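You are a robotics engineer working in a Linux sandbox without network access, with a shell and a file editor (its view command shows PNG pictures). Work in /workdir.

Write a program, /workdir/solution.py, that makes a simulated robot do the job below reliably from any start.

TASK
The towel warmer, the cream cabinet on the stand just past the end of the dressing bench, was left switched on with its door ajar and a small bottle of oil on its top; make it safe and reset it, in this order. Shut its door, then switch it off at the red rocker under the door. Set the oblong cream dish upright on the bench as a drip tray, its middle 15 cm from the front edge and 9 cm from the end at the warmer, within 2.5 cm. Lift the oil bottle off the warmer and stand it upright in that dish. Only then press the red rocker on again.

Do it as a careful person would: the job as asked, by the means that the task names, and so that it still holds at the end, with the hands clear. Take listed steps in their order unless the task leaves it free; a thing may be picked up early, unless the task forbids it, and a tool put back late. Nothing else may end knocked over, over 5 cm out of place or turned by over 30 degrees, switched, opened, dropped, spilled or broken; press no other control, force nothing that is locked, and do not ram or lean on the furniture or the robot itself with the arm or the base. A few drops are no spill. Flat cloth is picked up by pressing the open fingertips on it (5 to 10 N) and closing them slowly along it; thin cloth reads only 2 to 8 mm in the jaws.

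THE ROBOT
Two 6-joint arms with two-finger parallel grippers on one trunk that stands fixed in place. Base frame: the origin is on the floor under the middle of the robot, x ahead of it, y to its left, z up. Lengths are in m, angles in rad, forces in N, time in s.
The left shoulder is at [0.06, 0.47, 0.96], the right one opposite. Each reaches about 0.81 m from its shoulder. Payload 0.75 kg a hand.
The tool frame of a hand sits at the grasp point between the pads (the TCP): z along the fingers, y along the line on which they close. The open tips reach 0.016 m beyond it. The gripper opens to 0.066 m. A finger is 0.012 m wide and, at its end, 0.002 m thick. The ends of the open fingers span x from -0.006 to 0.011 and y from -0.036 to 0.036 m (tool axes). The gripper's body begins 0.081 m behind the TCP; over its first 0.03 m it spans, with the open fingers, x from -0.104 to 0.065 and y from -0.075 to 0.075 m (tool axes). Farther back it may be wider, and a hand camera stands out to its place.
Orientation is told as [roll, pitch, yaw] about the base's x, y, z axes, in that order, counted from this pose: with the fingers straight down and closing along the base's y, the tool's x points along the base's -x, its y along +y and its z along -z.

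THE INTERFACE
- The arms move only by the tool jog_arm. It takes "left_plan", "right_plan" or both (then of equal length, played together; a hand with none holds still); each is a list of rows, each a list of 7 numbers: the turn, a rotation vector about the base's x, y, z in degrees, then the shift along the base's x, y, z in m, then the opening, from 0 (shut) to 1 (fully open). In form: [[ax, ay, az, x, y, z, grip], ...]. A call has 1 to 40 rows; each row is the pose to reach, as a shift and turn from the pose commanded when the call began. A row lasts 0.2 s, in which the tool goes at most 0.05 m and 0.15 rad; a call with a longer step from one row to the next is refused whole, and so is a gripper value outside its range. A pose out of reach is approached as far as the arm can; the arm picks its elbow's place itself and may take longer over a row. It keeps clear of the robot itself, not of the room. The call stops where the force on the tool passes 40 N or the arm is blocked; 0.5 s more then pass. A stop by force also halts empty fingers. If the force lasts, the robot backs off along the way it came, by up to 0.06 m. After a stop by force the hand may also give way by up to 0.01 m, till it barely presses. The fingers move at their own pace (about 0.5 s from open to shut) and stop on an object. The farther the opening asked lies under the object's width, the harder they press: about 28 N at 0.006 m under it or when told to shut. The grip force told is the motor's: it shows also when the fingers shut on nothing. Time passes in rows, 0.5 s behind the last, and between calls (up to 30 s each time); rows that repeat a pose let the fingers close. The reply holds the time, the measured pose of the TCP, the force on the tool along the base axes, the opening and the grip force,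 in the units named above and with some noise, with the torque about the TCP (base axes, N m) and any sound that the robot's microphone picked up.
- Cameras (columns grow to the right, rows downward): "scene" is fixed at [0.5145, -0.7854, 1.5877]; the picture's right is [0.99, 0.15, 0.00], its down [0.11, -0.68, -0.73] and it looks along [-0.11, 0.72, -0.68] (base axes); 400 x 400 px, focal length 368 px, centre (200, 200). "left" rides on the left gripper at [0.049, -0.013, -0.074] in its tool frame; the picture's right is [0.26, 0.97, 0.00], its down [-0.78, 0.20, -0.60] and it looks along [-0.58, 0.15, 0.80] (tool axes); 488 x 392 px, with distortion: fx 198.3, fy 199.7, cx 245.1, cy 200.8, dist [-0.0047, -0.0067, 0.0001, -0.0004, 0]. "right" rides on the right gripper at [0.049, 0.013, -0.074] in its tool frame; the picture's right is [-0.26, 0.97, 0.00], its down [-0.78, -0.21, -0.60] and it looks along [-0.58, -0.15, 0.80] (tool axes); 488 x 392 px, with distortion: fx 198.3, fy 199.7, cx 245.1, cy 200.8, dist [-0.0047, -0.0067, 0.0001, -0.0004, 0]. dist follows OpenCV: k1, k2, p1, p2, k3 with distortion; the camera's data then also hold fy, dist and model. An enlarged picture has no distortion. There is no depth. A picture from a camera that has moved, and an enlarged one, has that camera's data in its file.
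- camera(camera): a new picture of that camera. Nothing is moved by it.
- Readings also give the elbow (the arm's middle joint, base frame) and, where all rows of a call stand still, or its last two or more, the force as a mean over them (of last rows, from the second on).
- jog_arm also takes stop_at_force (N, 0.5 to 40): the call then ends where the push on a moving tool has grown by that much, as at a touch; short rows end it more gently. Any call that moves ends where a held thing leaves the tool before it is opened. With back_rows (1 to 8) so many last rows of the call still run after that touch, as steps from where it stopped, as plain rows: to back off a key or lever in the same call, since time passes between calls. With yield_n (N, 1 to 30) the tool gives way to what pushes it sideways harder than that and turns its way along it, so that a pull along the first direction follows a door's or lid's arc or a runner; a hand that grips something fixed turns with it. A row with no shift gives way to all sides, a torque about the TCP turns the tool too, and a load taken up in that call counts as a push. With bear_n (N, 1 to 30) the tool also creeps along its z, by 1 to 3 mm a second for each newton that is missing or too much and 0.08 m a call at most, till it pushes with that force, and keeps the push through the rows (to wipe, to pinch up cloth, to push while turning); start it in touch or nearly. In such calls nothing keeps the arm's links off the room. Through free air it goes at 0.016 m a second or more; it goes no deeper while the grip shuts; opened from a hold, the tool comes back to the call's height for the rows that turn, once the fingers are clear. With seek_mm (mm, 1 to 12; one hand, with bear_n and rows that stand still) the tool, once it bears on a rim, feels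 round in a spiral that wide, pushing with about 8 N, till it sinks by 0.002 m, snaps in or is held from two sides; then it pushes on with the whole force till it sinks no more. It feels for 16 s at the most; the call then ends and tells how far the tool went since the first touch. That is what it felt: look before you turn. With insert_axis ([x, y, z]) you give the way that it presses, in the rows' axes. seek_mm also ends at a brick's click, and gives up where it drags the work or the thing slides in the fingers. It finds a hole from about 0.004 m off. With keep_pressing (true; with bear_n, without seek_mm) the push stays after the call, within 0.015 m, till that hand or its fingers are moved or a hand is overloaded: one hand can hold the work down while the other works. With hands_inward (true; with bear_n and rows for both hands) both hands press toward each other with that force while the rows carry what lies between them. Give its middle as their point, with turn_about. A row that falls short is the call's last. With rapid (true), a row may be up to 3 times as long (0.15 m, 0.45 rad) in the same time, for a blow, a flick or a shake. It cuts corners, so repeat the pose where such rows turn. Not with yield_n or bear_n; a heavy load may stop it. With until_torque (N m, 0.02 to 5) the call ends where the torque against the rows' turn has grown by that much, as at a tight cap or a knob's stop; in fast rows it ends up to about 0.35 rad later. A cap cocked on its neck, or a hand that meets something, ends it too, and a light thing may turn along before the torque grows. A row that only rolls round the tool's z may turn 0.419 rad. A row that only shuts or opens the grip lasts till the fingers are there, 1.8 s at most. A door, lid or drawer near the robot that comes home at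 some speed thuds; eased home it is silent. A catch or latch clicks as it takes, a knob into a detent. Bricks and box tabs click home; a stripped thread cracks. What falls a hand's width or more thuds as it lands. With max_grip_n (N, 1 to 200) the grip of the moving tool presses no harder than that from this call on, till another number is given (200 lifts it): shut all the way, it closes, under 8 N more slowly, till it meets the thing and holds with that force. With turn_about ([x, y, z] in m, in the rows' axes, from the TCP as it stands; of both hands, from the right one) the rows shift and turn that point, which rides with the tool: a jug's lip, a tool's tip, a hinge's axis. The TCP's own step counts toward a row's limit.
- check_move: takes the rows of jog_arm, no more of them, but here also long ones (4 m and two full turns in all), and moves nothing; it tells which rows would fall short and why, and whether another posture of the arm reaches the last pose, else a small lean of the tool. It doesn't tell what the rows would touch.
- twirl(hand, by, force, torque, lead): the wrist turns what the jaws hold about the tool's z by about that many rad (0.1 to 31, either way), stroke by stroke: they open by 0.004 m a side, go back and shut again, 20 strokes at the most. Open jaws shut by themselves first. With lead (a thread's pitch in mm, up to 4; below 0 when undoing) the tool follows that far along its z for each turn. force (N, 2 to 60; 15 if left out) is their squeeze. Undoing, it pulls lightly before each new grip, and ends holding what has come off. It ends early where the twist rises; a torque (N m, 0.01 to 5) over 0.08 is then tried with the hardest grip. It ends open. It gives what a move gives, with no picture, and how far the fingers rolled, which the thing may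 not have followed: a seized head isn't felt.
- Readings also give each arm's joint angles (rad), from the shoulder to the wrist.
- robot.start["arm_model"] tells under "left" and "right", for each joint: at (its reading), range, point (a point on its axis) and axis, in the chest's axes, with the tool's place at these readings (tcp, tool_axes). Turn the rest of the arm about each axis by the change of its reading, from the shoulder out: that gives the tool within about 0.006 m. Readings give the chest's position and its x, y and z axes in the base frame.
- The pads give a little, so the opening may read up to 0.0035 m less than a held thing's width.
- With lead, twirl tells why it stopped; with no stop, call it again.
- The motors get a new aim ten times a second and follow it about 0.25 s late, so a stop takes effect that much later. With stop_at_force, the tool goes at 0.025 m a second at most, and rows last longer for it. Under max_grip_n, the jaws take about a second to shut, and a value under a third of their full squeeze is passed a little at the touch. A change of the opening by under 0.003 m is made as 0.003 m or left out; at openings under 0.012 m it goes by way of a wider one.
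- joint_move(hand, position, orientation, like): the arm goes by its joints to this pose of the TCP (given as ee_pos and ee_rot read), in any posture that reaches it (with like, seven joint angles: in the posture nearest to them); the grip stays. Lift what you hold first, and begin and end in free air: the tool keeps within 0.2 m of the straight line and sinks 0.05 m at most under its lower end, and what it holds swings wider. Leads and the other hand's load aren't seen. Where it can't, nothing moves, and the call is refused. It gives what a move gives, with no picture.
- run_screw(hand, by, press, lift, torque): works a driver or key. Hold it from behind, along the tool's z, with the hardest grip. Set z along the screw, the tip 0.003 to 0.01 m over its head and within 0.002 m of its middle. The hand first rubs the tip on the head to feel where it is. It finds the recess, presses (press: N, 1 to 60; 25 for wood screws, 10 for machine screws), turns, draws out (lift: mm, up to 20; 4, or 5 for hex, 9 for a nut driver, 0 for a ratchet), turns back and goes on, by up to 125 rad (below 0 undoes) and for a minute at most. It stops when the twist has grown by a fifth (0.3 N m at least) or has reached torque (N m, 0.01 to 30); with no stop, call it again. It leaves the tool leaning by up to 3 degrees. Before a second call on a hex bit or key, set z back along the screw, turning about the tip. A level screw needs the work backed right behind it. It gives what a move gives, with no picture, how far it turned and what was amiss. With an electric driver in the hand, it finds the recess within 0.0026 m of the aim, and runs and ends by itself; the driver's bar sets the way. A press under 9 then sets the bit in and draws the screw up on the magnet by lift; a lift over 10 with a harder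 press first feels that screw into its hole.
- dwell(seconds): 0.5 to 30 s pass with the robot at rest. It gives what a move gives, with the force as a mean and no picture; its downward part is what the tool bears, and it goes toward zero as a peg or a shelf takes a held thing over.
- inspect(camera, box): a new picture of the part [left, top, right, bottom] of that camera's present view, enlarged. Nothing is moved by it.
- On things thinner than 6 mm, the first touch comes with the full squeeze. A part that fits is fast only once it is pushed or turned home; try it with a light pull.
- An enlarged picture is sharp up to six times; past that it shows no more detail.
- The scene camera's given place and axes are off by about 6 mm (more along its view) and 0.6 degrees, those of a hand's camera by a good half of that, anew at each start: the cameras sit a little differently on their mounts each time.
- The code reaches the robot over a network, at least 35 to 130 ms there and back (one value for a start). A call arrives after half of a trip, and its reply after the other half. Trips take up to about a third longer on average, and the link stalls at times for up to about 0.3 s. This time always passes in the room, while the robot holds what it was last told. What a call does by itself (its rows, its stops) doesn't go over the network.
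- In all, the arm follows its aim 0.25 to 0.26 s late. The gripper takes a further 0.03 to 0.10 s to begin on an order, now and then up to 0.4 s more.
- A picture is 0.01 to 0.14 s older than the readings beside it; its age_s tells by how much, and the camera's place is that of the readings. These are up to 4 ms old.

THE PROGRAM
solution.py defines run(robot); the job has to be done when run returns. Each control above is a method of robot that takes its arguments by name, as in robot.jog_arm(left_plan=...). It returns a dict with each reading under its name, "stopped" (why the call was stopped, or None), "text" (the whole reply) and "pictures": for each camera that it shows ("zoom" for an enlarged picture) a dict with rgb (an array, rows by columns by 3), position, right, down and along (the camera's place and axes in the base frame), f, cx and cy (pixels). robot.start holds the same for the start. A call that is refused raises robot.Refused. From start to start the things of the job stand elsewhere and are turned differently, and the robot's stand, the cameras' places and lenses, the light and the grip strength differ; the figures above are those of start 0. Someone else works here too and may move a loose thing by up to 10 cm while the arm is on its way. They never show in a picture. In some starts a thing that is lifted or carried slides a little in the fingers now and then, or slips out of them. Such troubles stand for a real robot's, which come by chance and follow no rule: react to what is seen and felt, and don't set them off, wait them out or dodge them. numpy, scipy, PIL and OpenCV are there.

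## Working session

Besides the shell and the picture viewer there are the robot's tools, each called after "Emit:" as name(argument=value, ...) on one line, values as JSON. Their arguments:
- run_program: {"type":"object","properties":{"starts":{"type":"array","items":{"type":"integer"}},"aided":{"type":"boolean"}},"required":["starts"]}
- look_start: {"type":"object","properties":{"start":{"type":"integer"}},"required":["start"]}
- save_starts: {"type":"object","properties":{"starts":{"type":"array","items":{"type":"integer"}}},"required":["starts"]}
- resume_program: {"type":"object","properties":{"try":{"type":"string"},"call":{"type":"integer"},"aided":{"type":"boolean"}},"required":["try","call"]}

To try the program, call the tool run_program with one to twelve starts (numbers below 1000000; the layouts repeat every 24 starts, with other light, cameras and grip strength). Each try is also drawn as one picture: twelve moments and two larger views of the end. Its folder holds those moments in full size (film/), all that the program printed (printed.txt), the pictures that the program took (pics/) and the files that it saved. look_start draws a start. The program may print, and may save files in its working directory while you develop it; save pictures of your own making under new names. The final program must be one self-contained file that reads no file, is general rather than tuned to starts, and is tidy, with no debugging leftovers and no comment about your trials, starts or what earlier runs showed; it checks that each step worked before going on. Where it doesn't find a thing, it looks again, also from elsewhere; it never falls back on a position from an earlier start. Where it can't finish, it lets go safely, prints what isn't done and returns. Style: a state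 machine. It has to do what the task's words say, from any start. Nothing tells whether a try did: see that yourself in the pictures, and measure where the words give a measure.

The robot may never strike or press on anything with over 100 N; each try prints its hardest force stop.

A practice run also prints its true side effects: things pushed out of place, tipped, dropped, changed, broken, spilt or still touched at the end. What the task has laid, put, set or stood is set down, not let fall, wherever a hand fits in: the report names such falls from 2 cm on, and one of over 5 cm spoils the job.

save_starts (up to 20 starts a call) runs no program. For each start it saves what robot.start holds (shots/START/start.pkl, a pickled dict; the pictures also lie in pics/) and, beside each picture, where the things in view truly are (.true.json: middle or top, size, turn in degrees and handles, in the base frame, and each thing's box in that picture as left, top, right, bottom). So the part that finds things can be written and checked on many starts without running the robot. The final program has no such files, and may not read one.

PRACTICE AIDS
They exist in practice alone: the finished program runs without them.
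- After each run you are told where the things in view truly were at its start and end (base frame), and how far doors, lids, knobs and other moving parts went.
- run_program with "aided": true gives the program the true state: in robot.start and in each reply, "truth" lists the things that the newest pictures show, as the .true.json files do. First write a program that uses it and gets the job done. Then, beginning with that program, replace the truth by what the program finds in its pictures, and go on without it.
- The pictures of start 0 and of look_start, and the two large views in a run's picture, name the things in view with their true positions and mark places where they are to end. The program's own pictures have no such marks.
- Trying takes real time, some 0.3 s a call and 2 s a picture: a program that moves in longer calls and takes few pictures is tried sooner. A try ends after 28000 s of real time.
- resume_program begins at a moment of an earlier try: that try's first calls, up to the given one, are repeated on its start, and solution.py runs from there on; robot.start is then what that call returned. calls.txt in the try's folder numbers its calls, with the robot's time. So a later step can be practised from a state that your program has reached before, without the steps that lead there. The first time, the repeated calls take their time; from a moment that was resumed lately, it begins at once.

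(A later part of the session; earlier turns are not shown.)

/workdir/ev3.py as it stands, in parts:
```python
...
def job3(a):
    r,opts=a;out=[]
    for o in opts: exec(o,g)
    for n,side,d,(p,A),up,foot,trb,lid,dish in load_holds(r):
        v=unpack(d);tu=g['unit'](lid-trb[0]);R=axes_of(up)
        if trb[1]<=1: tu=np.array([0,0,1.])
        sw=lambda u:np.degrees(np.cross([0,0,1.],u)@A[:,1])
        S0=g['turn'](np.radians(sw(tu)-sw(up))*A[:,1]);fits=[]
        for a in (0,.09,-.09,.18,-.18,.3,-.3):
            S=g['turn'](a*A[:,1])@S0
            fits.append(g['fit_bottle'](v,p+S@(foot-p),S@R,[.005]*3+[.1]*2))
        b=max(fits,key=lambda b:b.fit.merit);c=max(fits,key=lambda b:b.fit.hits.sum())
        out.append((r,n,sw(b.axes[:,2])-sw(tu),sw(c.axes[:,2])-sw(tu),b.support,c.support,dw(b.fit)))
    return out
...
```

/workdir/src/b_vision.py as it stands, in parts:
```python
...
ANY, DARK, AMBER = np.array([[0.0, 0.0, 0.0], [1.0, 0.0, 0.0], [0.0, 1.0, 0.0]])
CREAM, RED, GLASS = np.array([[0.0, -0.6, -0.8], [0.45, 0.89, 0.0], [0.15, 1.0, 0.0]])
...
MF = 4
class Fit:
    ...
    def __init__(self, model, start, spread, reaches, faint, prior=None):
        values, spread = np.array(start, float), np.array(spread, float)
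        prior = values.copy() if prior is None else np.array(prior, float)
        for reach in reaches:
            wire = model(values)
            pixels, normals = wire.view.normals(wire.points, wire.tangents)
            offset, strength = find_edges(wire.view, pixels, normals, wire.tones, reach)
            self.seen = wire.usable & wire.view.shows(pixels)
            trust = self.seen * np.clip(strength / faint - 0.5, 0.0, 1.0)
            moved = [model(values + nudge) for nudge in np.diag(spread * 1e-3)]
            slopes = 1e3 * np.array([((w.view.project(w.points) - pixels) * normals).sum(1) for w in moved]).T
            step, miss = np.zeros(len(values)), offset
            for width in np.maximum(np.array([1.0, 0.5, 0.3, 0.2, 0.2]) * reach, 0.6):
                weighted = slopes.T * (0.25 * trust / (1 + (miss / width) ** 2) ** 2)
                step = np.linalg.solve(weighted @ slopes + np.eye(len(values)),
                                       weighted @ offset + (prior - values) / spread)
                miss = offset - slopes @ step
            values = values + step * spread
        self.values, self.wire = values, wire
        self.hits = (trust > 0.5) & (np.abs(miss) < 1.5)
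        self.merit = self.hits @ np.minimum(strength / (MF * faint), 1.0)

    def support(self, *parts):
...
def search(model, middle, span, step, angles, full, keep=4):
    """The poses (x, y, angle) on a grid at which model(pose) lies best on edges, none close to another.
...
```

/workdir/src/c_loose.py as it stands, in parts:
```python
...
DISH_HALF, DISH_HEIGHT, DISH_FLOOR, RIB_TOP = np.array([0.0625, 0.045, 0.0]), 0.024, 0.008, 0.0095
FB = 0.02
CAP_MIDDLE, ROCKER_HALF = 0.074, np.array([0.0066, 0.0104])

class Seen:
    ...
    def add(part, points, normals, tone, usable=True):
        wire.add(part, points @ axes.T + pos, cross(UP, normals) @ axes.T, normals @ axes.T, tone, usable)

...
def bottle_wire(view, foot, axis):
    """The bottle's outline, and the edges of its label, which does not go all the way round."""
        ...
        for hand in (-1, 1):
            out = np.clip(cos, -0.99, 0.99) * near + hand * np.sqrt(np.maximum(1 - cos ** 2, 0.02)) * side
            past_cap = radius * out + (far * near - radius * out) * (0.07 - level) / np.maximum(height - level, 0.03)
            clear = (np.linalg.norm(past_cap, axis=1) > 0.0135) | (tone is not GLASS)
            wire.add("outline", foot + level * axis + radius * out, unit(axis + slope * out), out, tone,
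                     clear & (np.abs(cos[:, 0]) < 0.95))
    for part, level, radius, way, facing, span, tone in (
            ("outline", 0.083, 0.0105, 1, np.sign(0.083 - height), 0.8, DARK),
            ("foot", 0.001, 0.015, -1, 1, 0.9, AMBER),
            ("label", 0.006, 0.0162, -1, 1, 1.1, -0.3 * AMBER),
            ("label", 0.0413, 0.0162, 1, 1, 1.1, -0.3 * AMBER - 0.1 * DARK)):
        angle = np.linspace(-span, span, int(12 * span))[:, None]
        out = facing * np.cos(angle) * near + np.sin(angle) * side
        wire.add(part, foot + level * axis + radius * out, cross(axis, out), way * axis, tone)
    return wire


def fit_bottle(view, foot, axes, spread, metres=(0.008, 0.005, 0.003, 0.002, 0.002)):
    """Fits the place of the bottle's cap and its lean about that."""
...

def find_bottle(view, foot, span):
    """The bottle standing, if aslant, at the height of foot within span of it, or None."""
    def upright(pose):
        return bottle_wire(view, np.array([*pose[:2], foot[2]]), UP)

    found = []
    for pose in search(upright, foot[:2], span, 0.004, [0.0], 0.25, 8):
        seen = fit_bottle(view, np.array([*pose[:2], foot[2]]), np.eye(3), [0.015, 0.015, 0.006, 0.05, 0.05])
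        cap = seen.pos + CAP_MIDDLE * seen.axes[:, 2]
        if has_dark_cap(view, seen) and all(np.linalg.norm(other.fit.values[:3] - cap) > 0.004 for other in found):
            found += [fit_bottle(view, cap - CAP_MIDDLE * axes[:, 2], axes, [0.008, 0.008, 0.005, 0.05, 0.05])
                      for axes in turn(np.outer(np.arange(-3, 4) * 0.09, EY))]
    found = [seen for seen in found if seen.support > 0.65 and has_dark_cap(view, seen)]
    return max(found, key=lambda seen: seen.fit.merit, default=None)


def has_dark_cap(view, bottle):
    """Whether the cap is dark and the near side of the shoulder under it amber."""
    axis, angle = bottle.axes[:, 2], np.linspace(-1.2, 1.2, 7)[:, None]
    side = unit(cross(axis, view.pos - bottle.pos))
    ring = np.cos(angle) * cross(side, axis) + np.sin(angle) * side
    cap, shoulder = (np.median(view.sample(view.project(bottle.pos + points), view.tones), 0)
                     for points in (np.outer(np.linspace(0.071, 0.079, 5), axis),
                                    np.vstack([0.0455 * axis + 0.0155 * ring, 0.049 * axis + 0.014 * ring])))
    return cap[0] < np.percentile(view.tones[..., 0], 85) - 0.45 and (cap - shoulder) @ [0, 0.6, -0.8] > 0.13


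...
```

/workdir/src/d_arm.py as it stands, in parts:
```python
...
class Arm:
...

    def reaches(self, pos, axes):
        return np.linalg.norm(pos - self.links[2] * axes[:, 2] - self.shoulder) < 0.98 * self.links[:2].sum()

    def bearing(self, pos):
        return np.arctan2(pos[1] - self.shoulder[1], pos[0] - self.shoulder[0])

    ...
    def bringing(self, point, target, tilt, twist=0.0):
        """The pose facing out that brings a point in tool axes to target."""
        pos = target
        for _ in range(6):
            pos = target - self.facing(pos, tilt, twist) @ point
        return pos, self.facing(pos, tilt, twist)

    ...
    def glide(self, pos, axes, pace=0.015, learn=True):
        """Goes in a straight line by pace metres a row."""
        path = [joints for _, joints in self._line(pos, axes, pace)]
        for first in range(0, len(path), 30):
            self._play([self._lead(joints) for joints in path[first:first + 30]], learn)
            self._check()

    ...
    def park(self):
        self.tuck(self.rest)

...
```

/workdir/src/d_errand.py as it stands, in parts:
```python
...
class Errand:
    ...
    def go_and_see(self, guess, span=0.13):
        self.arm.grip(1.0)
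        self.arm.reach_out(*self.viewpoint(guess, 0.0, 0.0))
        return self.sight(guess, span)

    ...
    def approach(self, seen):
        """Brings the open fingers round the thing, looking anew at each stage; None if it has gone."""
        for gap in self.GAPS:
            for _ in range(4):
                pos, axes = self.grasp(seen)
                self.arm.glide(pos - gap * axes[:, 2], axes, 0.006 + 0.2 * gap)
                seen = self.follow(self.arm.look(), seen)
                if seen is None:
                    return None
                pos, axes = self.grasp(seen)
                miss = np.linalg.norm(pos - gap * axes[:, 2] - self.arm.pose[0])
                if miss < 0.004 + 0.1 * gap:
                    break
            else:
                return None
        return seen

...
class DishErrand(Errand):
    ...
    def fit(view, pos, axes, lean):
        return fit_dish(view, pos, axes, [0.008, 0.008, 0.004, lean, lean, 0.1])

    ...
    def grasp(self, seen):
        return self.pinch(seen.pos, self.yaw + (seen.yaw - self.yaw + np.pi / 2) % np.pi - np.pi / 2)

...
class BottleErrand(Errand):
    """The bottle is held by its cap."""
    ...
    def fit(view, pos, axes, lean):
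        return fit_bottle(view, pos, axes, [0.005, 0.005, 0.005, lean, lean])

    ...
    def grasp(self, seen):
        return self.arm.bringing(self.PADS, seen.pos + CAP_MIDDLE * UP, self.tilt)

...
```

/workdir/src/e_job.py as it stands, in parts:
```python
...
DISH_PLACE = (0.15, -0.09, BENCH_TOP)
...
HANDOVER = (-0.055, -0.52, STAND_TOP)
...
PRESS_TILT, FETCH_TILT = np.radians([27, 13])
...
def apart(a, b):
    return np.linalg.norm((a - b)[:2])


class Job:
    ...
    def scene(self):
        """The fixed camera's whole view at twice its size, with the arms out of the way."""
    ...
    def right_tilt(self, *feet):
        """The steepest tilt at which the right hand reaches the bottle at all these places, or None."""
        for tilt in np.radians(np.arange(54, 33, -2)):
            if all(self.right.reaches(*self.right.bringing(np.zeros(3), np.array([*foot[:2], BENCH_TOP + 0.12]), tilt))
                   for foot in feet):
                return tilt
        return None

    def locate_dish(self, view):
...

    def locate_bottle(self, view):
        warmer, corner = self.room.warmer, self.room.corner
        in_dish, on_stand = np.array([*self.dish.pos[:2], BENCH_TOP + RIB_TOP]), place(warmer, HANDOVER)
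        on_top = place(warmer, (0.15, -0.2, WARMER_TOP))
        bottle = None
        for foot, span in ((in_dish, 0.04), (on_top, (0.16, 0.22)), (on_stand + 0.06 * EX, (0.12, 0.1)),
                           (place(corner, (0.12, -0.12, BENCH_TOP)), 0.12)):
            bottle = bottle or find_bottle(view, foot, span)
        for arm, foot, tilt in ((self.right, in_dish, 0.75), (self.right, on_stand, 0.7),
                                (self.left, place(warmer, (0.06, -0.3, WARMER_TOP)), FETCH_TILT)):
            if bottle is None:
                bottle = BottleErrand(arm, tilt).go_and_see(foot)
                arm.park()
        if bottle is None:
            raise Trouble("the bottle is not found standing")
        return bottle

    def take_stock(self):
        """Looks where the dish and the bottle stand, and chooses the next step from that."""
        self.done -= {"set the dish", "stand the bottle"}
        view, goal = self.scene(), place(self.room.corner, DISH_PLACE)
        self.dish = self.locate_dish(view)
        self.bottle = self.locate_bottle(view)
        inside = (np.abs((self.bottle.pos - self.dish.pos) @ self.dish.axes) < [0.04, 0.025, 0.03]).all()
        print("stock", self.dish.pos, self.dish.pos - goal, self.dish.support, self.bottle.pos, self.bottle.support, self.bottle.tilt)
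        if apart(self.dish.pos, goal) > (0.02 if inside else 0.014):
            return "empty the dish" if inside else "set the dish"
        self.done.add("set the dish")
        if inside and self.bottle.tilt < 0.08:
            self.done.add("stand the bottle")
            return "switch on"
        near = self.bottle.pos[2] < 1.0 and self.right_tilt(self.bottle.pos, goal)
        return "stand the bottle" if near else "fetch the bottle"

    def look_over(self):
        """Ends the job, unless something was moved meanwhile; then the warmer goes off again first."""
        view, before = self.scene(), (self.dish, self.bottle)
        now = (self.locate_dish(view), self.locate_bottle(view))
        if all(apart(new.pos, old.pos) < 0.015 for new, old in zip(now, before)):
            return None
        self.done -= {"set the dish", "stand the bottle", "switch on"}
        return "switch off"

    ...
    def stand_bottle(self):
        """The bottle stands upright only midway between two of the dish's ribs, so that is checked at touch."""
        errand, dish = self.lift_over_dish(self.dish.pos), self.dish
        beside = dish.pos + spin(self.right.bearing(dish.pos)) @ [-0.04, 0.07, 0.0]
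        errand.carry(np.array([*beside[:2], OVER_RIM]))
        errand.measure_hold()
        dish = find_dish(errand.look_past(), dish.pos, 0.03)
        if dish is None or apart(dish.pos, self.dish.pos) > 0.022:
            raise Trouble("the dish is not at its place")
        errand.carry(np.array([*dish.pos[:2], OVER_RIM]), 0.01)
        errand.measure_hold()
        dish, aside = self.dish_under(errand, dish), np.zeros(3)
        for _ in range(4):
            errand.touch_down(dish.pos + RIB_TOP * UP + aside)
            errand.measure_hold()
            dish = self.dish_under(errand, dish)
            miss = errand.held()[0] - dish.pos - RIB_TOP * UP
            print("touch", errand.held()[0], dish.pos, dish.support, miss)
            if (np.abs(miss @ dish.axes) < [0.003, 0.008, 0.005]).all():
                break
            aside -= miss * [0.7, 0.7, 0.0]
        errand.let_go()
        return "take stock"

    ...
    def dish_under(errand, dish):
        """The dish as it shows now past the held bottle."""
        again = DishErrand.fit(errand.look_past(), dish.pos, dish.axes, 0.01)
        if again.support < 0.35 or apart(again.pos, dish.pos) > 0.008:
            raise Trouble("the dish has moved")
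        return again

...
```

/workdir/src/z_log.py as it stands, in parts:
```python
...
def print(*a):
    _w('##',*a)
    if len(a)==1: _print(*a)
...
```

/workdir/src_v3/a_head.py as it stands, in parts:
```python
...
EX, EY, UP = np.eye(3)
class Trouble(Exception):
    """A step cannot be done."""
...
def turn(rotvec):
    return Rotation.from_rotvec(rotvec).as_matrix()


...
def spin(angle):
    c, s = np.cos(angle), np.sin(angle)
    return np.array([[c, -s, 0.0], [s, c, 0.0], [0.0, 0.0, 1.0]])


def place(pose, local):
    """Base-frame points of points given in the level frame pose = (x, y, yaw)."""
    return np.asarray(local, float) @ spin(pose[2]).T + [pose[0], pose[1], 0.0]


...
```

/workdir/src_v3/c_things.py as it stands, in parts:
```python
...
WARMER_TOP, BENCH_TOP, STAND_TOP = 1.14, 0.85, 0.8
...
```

```bash
cd /workdir && python - <<'E'
def sub(p,a,b):
    s=open(p).read();assert a in s,(p,a);open(p,'w').write(s.replace(a,b))
sub('src/c_loose.py','("foot", 0.001, 0.015, -1, 1, 0.9, AMBER)','("foot", 0.001, 0.015, -1, 1, 0.9, GLASS)')
sub('src/c_loose.py','FB = 0.02\n','');sub('src/c_loose.py',', FB)',', 0.02)')
sub('src/b_vision.py','MF = 4\n','');sub('src/b_vision.py','        self.merit = self.hits @ np.minimum(strength / (MF * faint), 1.0)\n','')
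s=open('src/c_loose.py').read()
a=s.index('def find_bottle');b=s.index('def has_dark_cap')
s=s[:a]+'''def cap_of(bottle):
    return bottle.pos + CAP_MIDDLE * bottle.axes[:, 2]


def find_bottle(view, foot, span):
    """The bottle standing, if aslant, at the height of foot within span of it, or None."""
    def upright(pose):
        return bottle_wire(view, np.array([*pose[:2], foot[2]]), UP)

    found = []
    for pose in search(upright, foot[:2], span, 0.004, [0.0], 0.25, 8):
        seen = fit_bottle(view, np.array([*pose[:2], foot[2]]), np.eye(3), [0.015, 0.015, 0.006, 0.05, 0.05])
        if has_dark_cap(view, seen) and all(np.linalg.norm(cap_of(other) - cap_of(seen)) > 0.004 for other in found):
            found += [fit_bottle(view, cap_of(seen) - CAP_MIDDLE * axes[:, 2], axes, [0.008, 0.008, 0.005, 0.05, 0.05])
                      for axes in turn(np.outer(0.09 * np.arange(-3, 4), EY))]
    found = [seen for seen in found
             if seen.support > 0.8 and has_dark_cap(view, seen) and (np.abs(seen.pos - foot)[:2] < span).all()]
    return max(found, key=lambda seen: seen.fit.hits.sum() - 20 * seen.tilt, default=None)


'''+s[b:]
open('src/c_loose.py','w').write(s)
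sub('src/d_errand.py','self.arm.bringing(self.PADS, seen.pos + CAP_MIDDLE * UP, self.tilt)','self.arm.bringing(self.PADS, cap_of(seen), self.tilt)')
sub('src/d_errand.py','''                pos, axes = self.grasp(seen)
                self.arm.glide(pos - gap''','''                pos, axes = self.grasp(seen)
                if not self.arm.reaches(pos, axes, 0.998):
                    raise Trouble(f"the {self.name} is out of reach")
                self.arm.glide(pos - gap''')
sub('src/d_arm.py','''    def reaches(self, pos, axes):
        return np.linalg.norm(pos - self.links[2] * axes[:, 2] - self.shoulder) < 0.98 * self.links[:2].sum()''','''    def reaches(self, pos, axes, stretch=0.98):
        return np.linalg.norm(pos - self.links[2] * axes[:, 2] - self.shoulder) < stretch * self.links[:2].sum()''')
s=open('src/e_job.py').read()
a=s.index('    def locate_bottle');b=s.index('    def look_over')
s=s[:a]+'''    def locate_bottle(self, view):
        """One picture does not tell the bottle's height, so each surface is searched within its own bounds."""
        warmer, corner = self.room.warmer, self.room.corner
        in_dish = np.array([*self.dish.pos[:2], BENCH_TOP + RIB_TOP])
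        bottle = None
        for foot, span in ((place(warmer, (0.155, -0.205, WARMER_TOP)), (0.16, 0.21)),
                           (place(warmer, (0.02, -0.49, STAND_TOP)), (0.125, 0.075)), (in_dish, 0.04),
                           (place(corner, (0.14, -0.14, BENCH_TOP)), 0.14)):
            bottle = bottle or find_bottle(view, foot, span)
        for arm, foot, tilt, span in ((self.right, in_dish, 0.75, 0.04), (self.right, place(warmer, HANDOVER), 0.7, 0.05),
                                      (self.left, place(warmer, (0.06, -0.3, WARMER_TOP)), FETCH_TILT, 0.13)):
            if bottle is None:
                bottle = BottleErrand(arm, tilt).go_and_see(foot, span)
                arm.park()
        if bottle is None:
            raise Trouble("the bottle is not found standing")
        return bottle

    def take_stock(self):
        """Looks where the dish and the bottle stand, and chooses the next step from that."""
        self.done -= {"set the dish", "stand the bottle"}
        view, goal = self.scene(), place(self.room.corner, DISH_PLACE)
        self.dish = self.locate_dish(view)
        if apart(self.dish.pos, goal) < 0.02:
            self.done.add("set the dish")
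        self.bottle = self.locate_bottle(view)
        inside = (np.abs((self.bottle.pos - self.dish.pos) @ self.dish.axes) < [0.04, 0.025, 0.03]).all()
        print("stock", self.dish.pos, self.dish.pos - goal, self.dish.support, self.bottle.pos, self.bottle.support, self.bottle.tilt)
        if apart(self.dish.pos, goal) > (0.02 if inside else 0.014):
            return "empty the dish" if inside else "set the dish"
        if inside and self.bottle.tilt < 0.095:
            self.done.add("stand the bottle")
            return "switch on"
        near = self.bottle.pos[2] < 1.0 and self.right_tilt(self.bottle.pos, goal)
        return "stand the bottle" if near else "fetch the bottle"

'''+s[b:]
s=s.replace("dish, aside = self.dish_under(errand, dish), np.zeros(3)","""# Pressing down pushes the soft arm a little outward.
        dish, aside = self.dish_under(errand, dish), -0.002 * spin(self.right.bearing(dish.pos))[:, 0]""")
s=s.replace("[0.003, 0.008, 0.005]","[0.002, 0.008, 0.005]")
open('src/e_job.py','w').write(s)
E
sed -i 's/b.fit.merit/b.fit.hits.sum()/' ev.py ev3.py; sed -i 's/,\.03)/,.035)/' ev.py; python ev.py | grep -v 015_; python ev2.py; python - <<'E'
import re,glob
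for f in sorted(glob.glob('/workdir/runs/01[5789]_*/log.txt')):
    first=True
    for l in open(f):
        if 'grip' in l and ('w=0.003' in l or 'w=0.02' in l): first=True
        m=re.match(r'\[(\d+)\] hold (\w+) d=\[(.*?)\] turn=\[(.*?)\]',l)
        if m:
            d=[abs(float(x)) for x in m[3].split()];t=[abs(float(x)) for x in m[4].split()]
            if not first and (max(d)>2.5 or max(t)>3) and '017' not in f and '015' not in f: print(f[14:-8],l.strip()[:120])
            first=False
E
```

```text
1.14 n 34 missed []
  lean err max [3.5 1. ] sd [1.2 0.4] support min/mean [ 0.88 58.    0.9 ] [ 0.95 63.85  0.99] pos max [0.0065 0.0164 0.0074]
0.8 n 34 missed []
  lean err max [3.6 1.9] sd [1.4 0.5] support min/mean [ 0.88 48.    0.  ] [ 0.95 55.18  0.41] pos max [0.005  0.0061 0.0029]
   bad ('019_start29', 186, 0.8, 0) (array([-0.005 ,  0.0025, -0.0003]), array([ 3.573 , -0.8836]), np.float64(0.8888888888888888), np.int64(54), np.float64(0.5))
0.8595 n 47 missed []
  lean err max [11.7  1.2] sd [3.2 0.5] support min/mean [ 0.91 48.    0.  ] [ 0.97 56.98  0.44] pos max [0.0109 0.0079 0.003 ]
48.39124512672424
emptystand 36 found 0
emptytop 36 found 0
followleft 105 found 105 min [0.875 0.013 0.   ] med [0.978 0.082 0.   ] max [1.    0.332 0.003]
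followright 107 found 107 min [0.571 0.017 0.   ] med [0.939 0.07  0.   ] max [1.    0.168 0.005]
lean 7 found 7 min [0.918 8.351 0.   ] med [0.977 9.433 0.   ] max [ 1.    14.791  0.   ]
sightleft 35 found 35 min [0.918 0.092 0.   ] med [0.98  0.51  0.001] max [1.    3.381 0.02 ]
sightright 37 found 37 min [0.857 0.018 0.   ] med [0.939 1.054 0.001] max [ 0.98  15.247  0.012]
up 40 found 40 min [0.907 0.102 0.   ] med [0.978 1.129 0.   ] max [1.    2.466 0.   ]
wronglevel 74 found 0
96.99524307250977
018_start11 [134] hold bottle d=[ 1.3 -2.1 -3.1] turn=[ 0.9  2.3 -1.6] up=[ 0.047 -0.003  0.999] foot=[0.4295 0.1081 0.9802]  0.68
018_start11 [140] hold bottle d=[-2.4  0.4  4.2] turn=[ 0.2 -2.9  1.3] up=[-0.05   0.02   0.999] foot=[0.4626 0.1145 0.8169]  0.79
018_start14 [132] hold bottle d=[-2.   0.6  2.7] turn=[-0.4 -1.8  0.9] up=[-0.03   0.006  1.   ] foot=[0.4633 0.1102 0.8166]  0.93
018_start16 [138] hold bottle d=[-2.3  1.   2.7] turn=[-0.3 -1.9  0.7] up=[-0.04   0.013  0.999] foot=[0.5115 0.0661 0.8192]  0.89
018_start21 [131] hold bottle d=[ 0.5 -1.  -4.6] turn=[ 0.5  2.5 -1. ] up=[ 0.056 -0.021  0.998] foot=[0.5236 0.0493 1.1565]  0.79
018_start21 [133] hold bottle d=[-1.6  0.2  4.9] turn=[-0.2 -3.2  1.1] up=[-0.04   0.031  0.999] foot=[0.535  0.0053 0.9794]  0.73
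018_start21 [135] hold bottle d=[ 2.5 -0.6 -4.5] turn=[ 0.5  3.3 -0.9] up=[ 0.05  -0.029  0.998] foot=[0.5298 0.0116 0.8505]  0.76
018_start22 [158] hold bottle d=[ 1.6 -1.4 -4.5] turn=[ 0.8  3.  -1.8] up=[ 0.062 -0.022  0.998] foot=[0.4248 0.0124 0.9767]  0.68
019_start26 [90] hold dish d=[ 2.5 -0.5  4. ] turn=[ 1.4 -0.1 -0.3] up=[0.003 0.027 1.   ] foot=[ 0.6021 -0.1864  0.8634]  0.49
019_start28 [128] hold bottle d=[ 0.3 -1.4 -3.4] turn=[ 0.2  2.  -0.8] up=[ 0.035 -0.017  0.999] foot=[0.4253 0.1507 1.1592]  0.79
019_start31 [171] hold bottle d=[-1.9  1.1  3.4] turn=[-0.3 -2.3  0.7] up=[-0.037  0.012  0.999] foot=[0.462  0.1171 0.8174]  0.88
019_start33 [129] hold bottle d=[11.5  6.4  9.7] turn=[-0.6 -2.1  4.3] up=[-0.085 -0.034  0.996] foot=[ 0.5361 -0.0014  1.1477]  0.2
019_start33 [131] hold bottle d=[0.7 0.3 2.8] turn=[ 0.3 -6.5  0.8] up=[-0.083  0.076  0.994] foot=[ 0.5335 -0.0434  0.9797]  0.73
019_start38 [135] hold bottle d=[ 2.6 -2.2 -5.1] turn=[ 0.8  3.7 -1.9] up=[ 0.077 -0.026  0.997] foot=[0.427  0.1115 0.9759]  0.69
019_start38 [137] hold bottle d=[-0.7  1.9  3.9] turn=[-0.4 -2.4  1.2] up=[-0.041  0.013  0.999] foot=[0.4382 0.106  0.85  ]  0.88
019_start40 [172] hold bottle d=[ 0.2 -0.6  2.9] turn=[-0.4  2.5 -0.8] up=[0.03  0.027 0.999] foot=[ 0.6064 -0.0864  0.8877]  0.67
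019_start40 [175] hold bottle d=[-0.9  0.9 -3.1] turn=[-1.  -2.7 -0.1] up=[-0.033 -0.027  0.999] foot=[ 0.6048 -0.0896  0.8767]  0.4
019_start40 [210] hold bottle d=[ 3.5 -1.1 -2.4] turn=[-2.1  1.8  0.9] up=[ 0.022 -0.049  0.999] foot=[ 0.6056 -0.0901  0.8851]  0.5
```

```bash
cd /workdir && ./mkd.sh && wc -l src/*.py && cat src/a_head.py src/b_vision.py
```

```text
   52 src/a_head.py
  218 src/b_vision.py
  189 src/c_loose.py
   85 src/c_things.py
  307 src/d_arm.py
  200 src/d_errand.py
  321 src/e_job.py
  211 src/old_vision.py
   57 src/x_arm.py
   38 src/x_exp.py
   40 src/x_run.py
   72 src/z_log.py
 1790 total
"""Make a towel warmer safe and reset it.

A state machine shuts the door, switches the warmer off, sets the dish at its place on the
bench, stands the oil bottle in the dish and switches the warmer on again. The fixed camera
finds the furniture and checks every step; the hand cameras guide the last centimetres.
"""
import collections
import copy
import itertools

import cv2
import numpy as np
from scipy.spatial.transform import Rotation

EX, EY, UP = np.eye(3)


class Trouble(Exception):
    """A step cannot be done."""


def unit(v):
    v = np.asarray(v, float)
    return v / np.linalg.norm(v, axis=-1, keepdims=True)


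def cross(a, b):
    return a[..., [1, 2, 0]] * b[..., [2, 0, 1]] - a[..., [2, 0, 1]] * b[..., [1, 2, 0]]


def turn(rotvec):
    return Rotation.from_rotvec(rotvec).as_matrix()


def rotvec(matrix):
    return Rotation.from_matrix(matrix).as_rotvec()


def spin(angle):
    c, s = np.cos(angle), np.sin(angle)
    return np.array([[c, -s, 0.0], [s, c, 0.0], [0.0, 0.0, 1.0]])


def place(pose, local):
    """Base-frame points of points given in the level frame pose = (x, y, yaw)."""
    return np.asarray(local, float) @ spin(pose[2]).T + [pose[0], pose[1], 0.0]


def unplace(pose, points):
    return (np.asarray(points, float) - [pose[0], pose[1], 0.0]) @ spin(pose[2])


# ------------------------------------------------------------------ pictures and edge fitting

# How a picture's tones (brightness, greenness, yellowness) change from inside an outline to outside.
ANY, DARK, AMBER = np.array([[0.0, 0.0, 0.0], [1.0, 0.0, 0.0], [0.0, 1.0, 0.0]])
CREAM, RED, GLASS = np.array([[0.0, -0.6, -0.8], [0.45, 0.89, 0.0], [0.15, 1.0, 0.0]])


class View:
    """A picture with its camera's geometry."""

    def __init__(self, picture):
        self.rgb = np.asarray(picture["rgb"])
        self.pos = np.array(picture["position"], float)
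        u, _, vt = np.linalg.svd(np.array([picture[k] for k in ("right", "down", "along")], float).T)
        self.axes = u @ vt
        self.focal = np.array([picture["f"], picture.get("fy", picture["f"])], float)
        self.centre = np.array([picture["cx"], picture["cy"]], float) - 0.5
        self.radial = np.array(picture.get("dist", (0.0, 0.0)), float)[:2]
        r, g, b = cv2.split(cv2.GaussianBlur(np.log(self.rgb.astype(np.float32) + 25.0), (0, 0), 0.8))
        tints = cv2.GaussianBlur(cv2.merge([g - r, (r + g) / 2 - b]), (0, 0), 1.0)
        self.tones = np.dstack([(r + 2 * g + b) / 4, 1.5 * tints])
        self.masked = np.zeros(self.rgb.shape[:2], np.uint8)

    def posed(self, pos, axes):
        other = copy.copy(self)
        other.pos, other.axes = np.asarray(pos, float), axes
        return other

    def nudged(self, change):
        """The view with its camera shifted by change[:3] and turned by change[3:], in its own axes."""
        return self.posed(self.pos + self.axes @ change[:3], self.axes @ turn(change[3:]))

    def _bend(self, xy):
        r2 = np.minimum((xy ** 2).sum(-1, keepdims=True), 4.0)
        return 1 + r2 * (self.radial[0] + r2 * self.radial[1])

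    def project(self, points):
        local = (np.asarray(points, float) - self.pos) @ self.axes
        xy = local[..., :2] / np.maximum(local[..., 2:], 1e-3)
        return xy * self._bend(xy) * self.focal + self.centre

    def rays(self, pixels):
        bent = (np.asarray(pixels, float) - self.centre) / self.focal
        xy = bent / self._bend(bent / self._bend(bent))
        return unit(np.concatenate([xy, np.ones_like(xy[..., :1])], -1) @ self.axes.T)

    def on_plane(self, pixels, point, normal):
        rays = self.rays(pixels)
        return self.pos + rays * (np.dot(point - self.pos, normal) / (rays @ normal))[..., None]

    def scale(self, point):
        """Pixels per metre at a point."""
        return self.focal[0] / max(np.dot(point - self.pos, self.axes[:, 2]), 0.02)

    def sample(self, pixels, image):
        flat = np.ascontiguousarray(pixels.reshape(len(pixels), -1, 2), np.float32)
        out = cv2.remap(image, flat, None, cv2.INTER_LINEAR, borderMode=cv2.BORDER_REPLICATE)
        return out.reshape(pixels.shape[:-1] + image.shape[2:])

    def shows(self, pixels):
        height, width = self.rgb.shape[:2]
        inside = ((pixels >= 3) & (pixels <= [width - 4, height - 4])).all(-1)
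        return inside & (self.sample(pixels, self.masked) == 0)

    def hide(self, points):
        """Leaves out what lies behind the hull of these points."""
        hull = cv2.convexHull(np.rint(np.clip(self.project(points), -1e4, 1e4)).astype(np.int32))
        patch = cv2.fillConvexPoly(np.zeros_like(self.masked), hull, 1)
        self.masked = self.masked | cv2.dilate(patch, np.ones((7, 7), np.uint8))

    def normals(self, points, tangents):
        """Pixels of edge points, and the picture's unit normals to the right of their tangents."""
        pixels = self.project(points)
        along = self.project(points + 1e-3 * tangents) - pixels + 1e-9
        return pixels, unit(np.stack([-along[..., 1], along[..., 0]], -1))


class Wire:
    """Points on a thing's edges as one view sees them, in named parts."""

    def __init__(self, view):
        self.view = view
        self.points, self.tangents, self.tones = np.empty((3, 0, 3))
        self.usable, self.parts = np.empty(0, bool), np.empty(0, str)

    def add(self, part, points, tangents, outward, tone=ANY, usable=True):
        """Adds points, their tangents turned so that in the picture the outside lies to their right."""
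        count = len(points)
        tangents = tangents * np.sign((cross(points - self.view.pos, tangents) * outward).sum(1, keepdims=True))
        self.points = np.concatenate([self.points, points])
        self.tangents = np.concatenate([self.tangents, tangents])
        self.tones = np.concatenate([self.tones, np.broadcast_to(tone, (count, 3))])
        self.usable = np.concatenate([self.usable, np.broadcast_to(usable, count)])
        self.parts = np.concatenate([self.parts, np.full(count, part)])
        return self


def contrast(change, tones):
    """How strongly changes of tone agree with the expected ones."""
    return np.where(tones.any(-1), np.maximum((change * tones).sum(-1), 0.0), np.linalg.norm(change, axis=-1))


def find_edges(view, pixels, normals, tones, reach):
    """Offset along each normal to the best edge within reach, and that edge's contrast."""
    steps = np.arange(-np.ceil(reach) - 1, np.ceil(reach) + 1.1, 0.5)
    sides = np.stack([normals[:, 1], -normals[:, 0]], -1)
    grid = (pixels[:, None, None] + steps[None, :, None, None] * normals[:, None, None]
            + np.array([-2.0, 0.0, 2.0])[None, None, :, None] * sides[:, None, None])
    profile = view.sample(grid, view.tones).mean(2)
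    strength, steps = contrast(profile[:, 2:] - profile[:, :-2], tones[:, None]), steps[1:-1]
    inner = strength[:, 1:-1]
    peak = (inner >= strength[:, :-2]) & (inner > strength[:, 2:])
    merit = peak * np.sqrt(inner) * np.exp(-0.5 * (steps[1:-1] / reach) ** 2)
    best, rows = merit.argmax(1) + 1, np.arange(len(pixels))
    before, top, after = (strength[rows, best + k] for k in (-1, 0, 1))
    offset = steps[best] + 0.25 * np.clip((before - after) / (before - 2 * top + after - 1e-9), -1, 1)
    return offset, top * (merit.max(1) > 0)


class Fit:
    """Moves a wire model onto a picture's edges.

    model(values) gives a Wire; spread is how far the values may lie from prior, reaches are the
    shrinking search distances in pixels, and faint is the least contrast that counts as an edge.
    """

    def __init__(self, model, start, spread, reaches, faint, prior=None):
        values, spread = np.array(start, float), np.array(spread, float)
        prior = values.copy() if prior is None else np.array(prior, float)
        for reach in reaches:
            wire = model(values)
            pixels, normals = wire.view.normals(wire.points, wire.tangents)
            offset, strength = find_edges(wire.view, pixels, normals, wire.tones, reach)
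            self.seen = wire.usable & wire.view.shows(pixels)
            trust = self.seen * np.clip(strength / faint - 0.5, 0.0, 1.0)
            moved = [model(values + nudge) for nudge in np.diag(spread * 1e-3)]
            slopes = 1e3 * np.array([((w.view.project(w.points) - pixels) * normals).sum(1) for w in moved]).T
            step, miss = np.zeros(len(values)), offset
            for width in np.maximum(np.array([1.0, 0.5, 0.3, 0.2, 0.2]) * reach, 0.6):
                weighted = slopes.T * (0.25 * trust / (1 + (miss / width) ** 2) ** 2)
                step = np.linalg.solve(weighted @ slopes + np.eye(len(values)),
                                       weighted @ offset + (prior - values) / spread)
                miss = offset - slopes @ step
            values = values + step * spread
        self.values, self.wire = values, wire
        self.hits = (trust > 0.5) & (np.abs(miss) < 1.5)

    def support(self, *parts):
        """The share of the parts' points in view that found an edge; little in view counts against it."""
        chosen = np.isin(self.wire.parts, parts) if parts else np.ones(len(self.hits), bool)
        return self.hits[chosen].sum() / max(self.seen[chosen].sum(), 0.5 * self.wire.usable[chosen].sum(), 1)


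def search(model, middle, span, step, angles, full, keep=4):
    """The poses (x, y, angle) on a grid at which model(pose) lies best on edges, none close to another.

    An edge counts fully from the contrast full on.
    """
    wire = model((*middle, angles[0]))
    view = wire.view
    gap = np.clip(0.7 * step * view.scale(wire.points.mean(0)), 1.5, 8.0)
    tones = cv2.GaussianBlur(view.tones, (0, 0), 0.5 * gap)
    block = step * (np.mgrid[:8, :8].reshape(2, -1).T - 3.5)
    shifts = np.pad(block, ((0, 0), (0, 1)))[:, None]
    counts = 1 + (2 * np.broadcast_to(span, 2) / (8 * step)).astype(int)
    poses, scores = [], []
    for cell, angle in itertools.product(np.ndindex(*counts), angles):
        centre = middle + 8 * step * (cell - (counts - 1) / 2)
        wire = model((*centre, angle))
        if not wire.usable.any():
            continue
        pixels, normals = view.normals(wire.points[wire.usable] + shifts, wire.tangents[wire.usable])
        across, along = (view.sample(pixels + gap * way, tones) - view.sample(pixels - gap * way, tones)
                         for way in (normals, normals[..., ::-1] * [1, -1]))
        expected = wire.tones[wire.usable]
        edge = contrast(across, expected) - contrast(along, expected) - contrast(-along, expected) * expected.any(-1)
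        shown = view.shows(pixels)
        scores.append((np.clip(edge / full, -0.5, 1.0) * shown).sum(1) / (shown.sum(1) + 0.3 * shown.shape[1]))
        poses.append(np.pad(centre + block, ((0, 0), (0, 1)), constant_values=angle))
    poses, scores, best = np.concatenate(poses), np.concatenate(scores), []
    for _ in range(keep):
        best.append(poses[scores.argmax()])
        scores[np.linalg.norm(poses[:, :2] - best[-1][:2], axis=1) < 2.5 * step] = -np.inf
    return best


class Box:
    """A box with rounded edges between two corners, in the level frame pose."""

    def __init__(self, low, high, radius, pose=(0.0, 0.0, 0.0)):
        self.low, self.high, self.radius, self.pose = np.array(low), np.array(high), radius, pose

    def hides(self, eye, points):
        eye = unplace(self.pose, eye)
        way = unplace(self.pose, points) - eye + 1e-12
        ends = np.array([(self.low - eye) / way, (self.high - eye) / way])
        enter, leave = ends.min(0).max(1), ends.max(0).min(1)
        return (enter < leave) & (enter < 1) & (leave > 0)

    def draw(self, wire, part, edges, count, blockers=(), tone=ANY):
        """Adds edges, each named by its two faces as in '-x+z'; with a tone only outlines are usable."""
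        eye = unplace(self.pose, wire.view.pos)
        for faces in edges.split():
            first, second = ((1 if faces[k] == "+" else -1) * np.eye(3)["xyz".index(faces[k + 1])] for k in (0, 2))
            outward, tangent = first + second, cross(first, second)
            share = (outward + 1) / 2 + np.outer(np.linspace(-0.45, 0.45, count), np.abs(tangent))
            corner = self.low + share * (self.high - self.low)
            facing = [np.dot(eye - corner[0], normal) > 0 for normal in (first, second)]
            grazing = unit(cross(tangent, eye - corner[0]))
            bulge = unit(outward) if all(facing) else grazing * np.sign(grazing @ outward)
            points = place(self.pose, corner + self.radius * (bulge - outward))
            usable = np.full(count, any(facing) and not (all(facing) and tone.any()))
            for other in blockers:
                usable &= ~other.hides(wire.view.pos, points)
            wire.add(part, points, spin(self.pose[2]) @ tangent, spin(self.pose[2]) @ outward, tone, usable)
        return wire
```

```bash
cd /workdir && cat src/c_things.py
```

```text
# ------------------------------------------------------------------ the furniture

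WARMER_TOP, BENCH_TOP, STAND_TOP = 1.14, 0.85, 0.8
TRUNK = Box((-0.2373, -0.5985, 0.7762), (0.1783, 0.5985, 0.8384), 0.0)
CAMERA_DOUBT = [0.005, 0.005, 0.008, 0.0105, 0.0105, 0.0105]
FAINT = 0.012


def cabinet(warmer):
    """The warmer's frame has its origin under the door's hinge and its x into the cabinet."""
    return Box((0.03, -0.4094, 0.858), (0.307, 0.0, WARMER_TOP), 0.004, warmer)


def door_leaf(pose):
    return Box((0.002, -0.4146, 0.868), (0.031, 0.003, 1.138), 0.003, pose)


def draw_trunk(wire):
    return TRUNK.draw(wire, "trunk", "+x+z +x-z -x+z +y+z", 45, tone=DARK)


def draw_cabinet(wire, warmer, blockers=()):
    plinth = Box((0.021, -0.416, 0.817), (0.3, 0.0, 0.856), 0.003, warmer)
    cabinet(warmer).draw(wire, "cabinet", "-x+z +x+z +y+z -y+z -x-y +x-y", 20, blockers)
    return plinth.draw(wire, "cabinet", "-y-z", 15, blockers)


def draw_door(wire, pose, warmer):
    return door_leaf(pose).draw(wire, "door", "-x+z +x+z -x-y +x-y +x-z -x-z", 20, [cabinet(warmer)])


def draw_bench(wire, corner):
    """The bench's frame has its origin under the corner of its front edge and its end at the warmer."""
    top = Box((0.0, -0.4, BENCH_TOP - 0.04), (0.3, 0.0, BENCH_TOP), 0.002, corner)
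    return top.draw(top.draw(wire, "front", "-x+z", 30), "end", "+y+z", 30)


class Room:
    """The warmer, its door and the bench as the fixed camera shows them, and that camera's error."""

    def __init__(self, view):
        self.nudge = Fit(lambda nudge: draw_trunk(Wire(view.nudged(nudge))), np.zeros(6), CAMERA_DOUBT,
                         (24, 16, 10, 6, 4, 3), FAINT).values
        level = view.nudged(self.nudge)
        warmer = self._best(lambda pose: draw_cabinet(Wire(level), pose), (0.55, 0.5), (0.25, 0.3), 0.012,
                            np.radians(np.arange(-24, 25, 6)))
        corner = self._best(lambda pose: draw_bench(Wire(level), pose), place(warmer, (-0.11, -0.58, 0))[:2], 0.04,
                            0.006, warmer[2] + np.radians([-2, 0, 2]))
        door = self._door_guess(level, warmer)

        def model(values):
            nudge, warmer, door, corner = self._split(values)
            leaf = warmer - [0, 0, door]
            wire = draw_cabinet(draw_trunk(Wire(view.nudged(nudge))), warmer, [door_leaf(leaf)])
            return draw_bench(draw_door(wire, leaf, warmer), corner)

        start = np.array([*self.nudge, *warmer, door, *corner[:2], corner[2] - warmer[2]])
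        self.fit = Fit(model, start, CAMERA_DOUBT + [0.05] * 6 + [0.002], (10, 7, 5, 4, 3, 3), FAINT,
                       start * ([0] * 6 + [1] * 6 + [0]))
        self.nudge, self.warmer, self.door, self.corner = self._split(self.fit.values)
        self.found = min(self.fit.support(part) for part in ("cabinet", "door", "front", "end")) > 0.45

    @staticmethod
    def _split(values):
        return values[:6], values[6:9], values[9], values[10:] + [0, 0, values[8]]

    @staticmethod
    def _best(model, middle, span, step, yaws):
        fits = [Fit(model, pose, [0.02, 0.02, 0.05], (10, 6, 4), FAINT)
                for pose in search(model, np.array(middle), span, step, yaws, 0.04)]
        return max(fits, key=Fit.support).values

    @staticmethod
    def _door_guess(view, warmer):
        angles = np.radians(np.arange(0, 110, 1.0))
        pose = search(lambda pose: draw_door(Wire(view), pose, warmer), warmer[:2], 0, 0.004, warmer[2] - angles, 0.04, 1)
        return warmer[2] - pose[0][2]

    def door_angle(self, view):
        """How far the door stands open in a later picture, or None if it does not show."""
        fit = Fit(lambda angle: draw_door(Wire(view), self.warmer - [0, 0, angle[0]], self.warmer),
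                  [self._door_guess(view, self.warmer)], [0.05], (6, 4, 3), FAINT)
        return fit.values[0] if fit.support() > 0.35 else None
```

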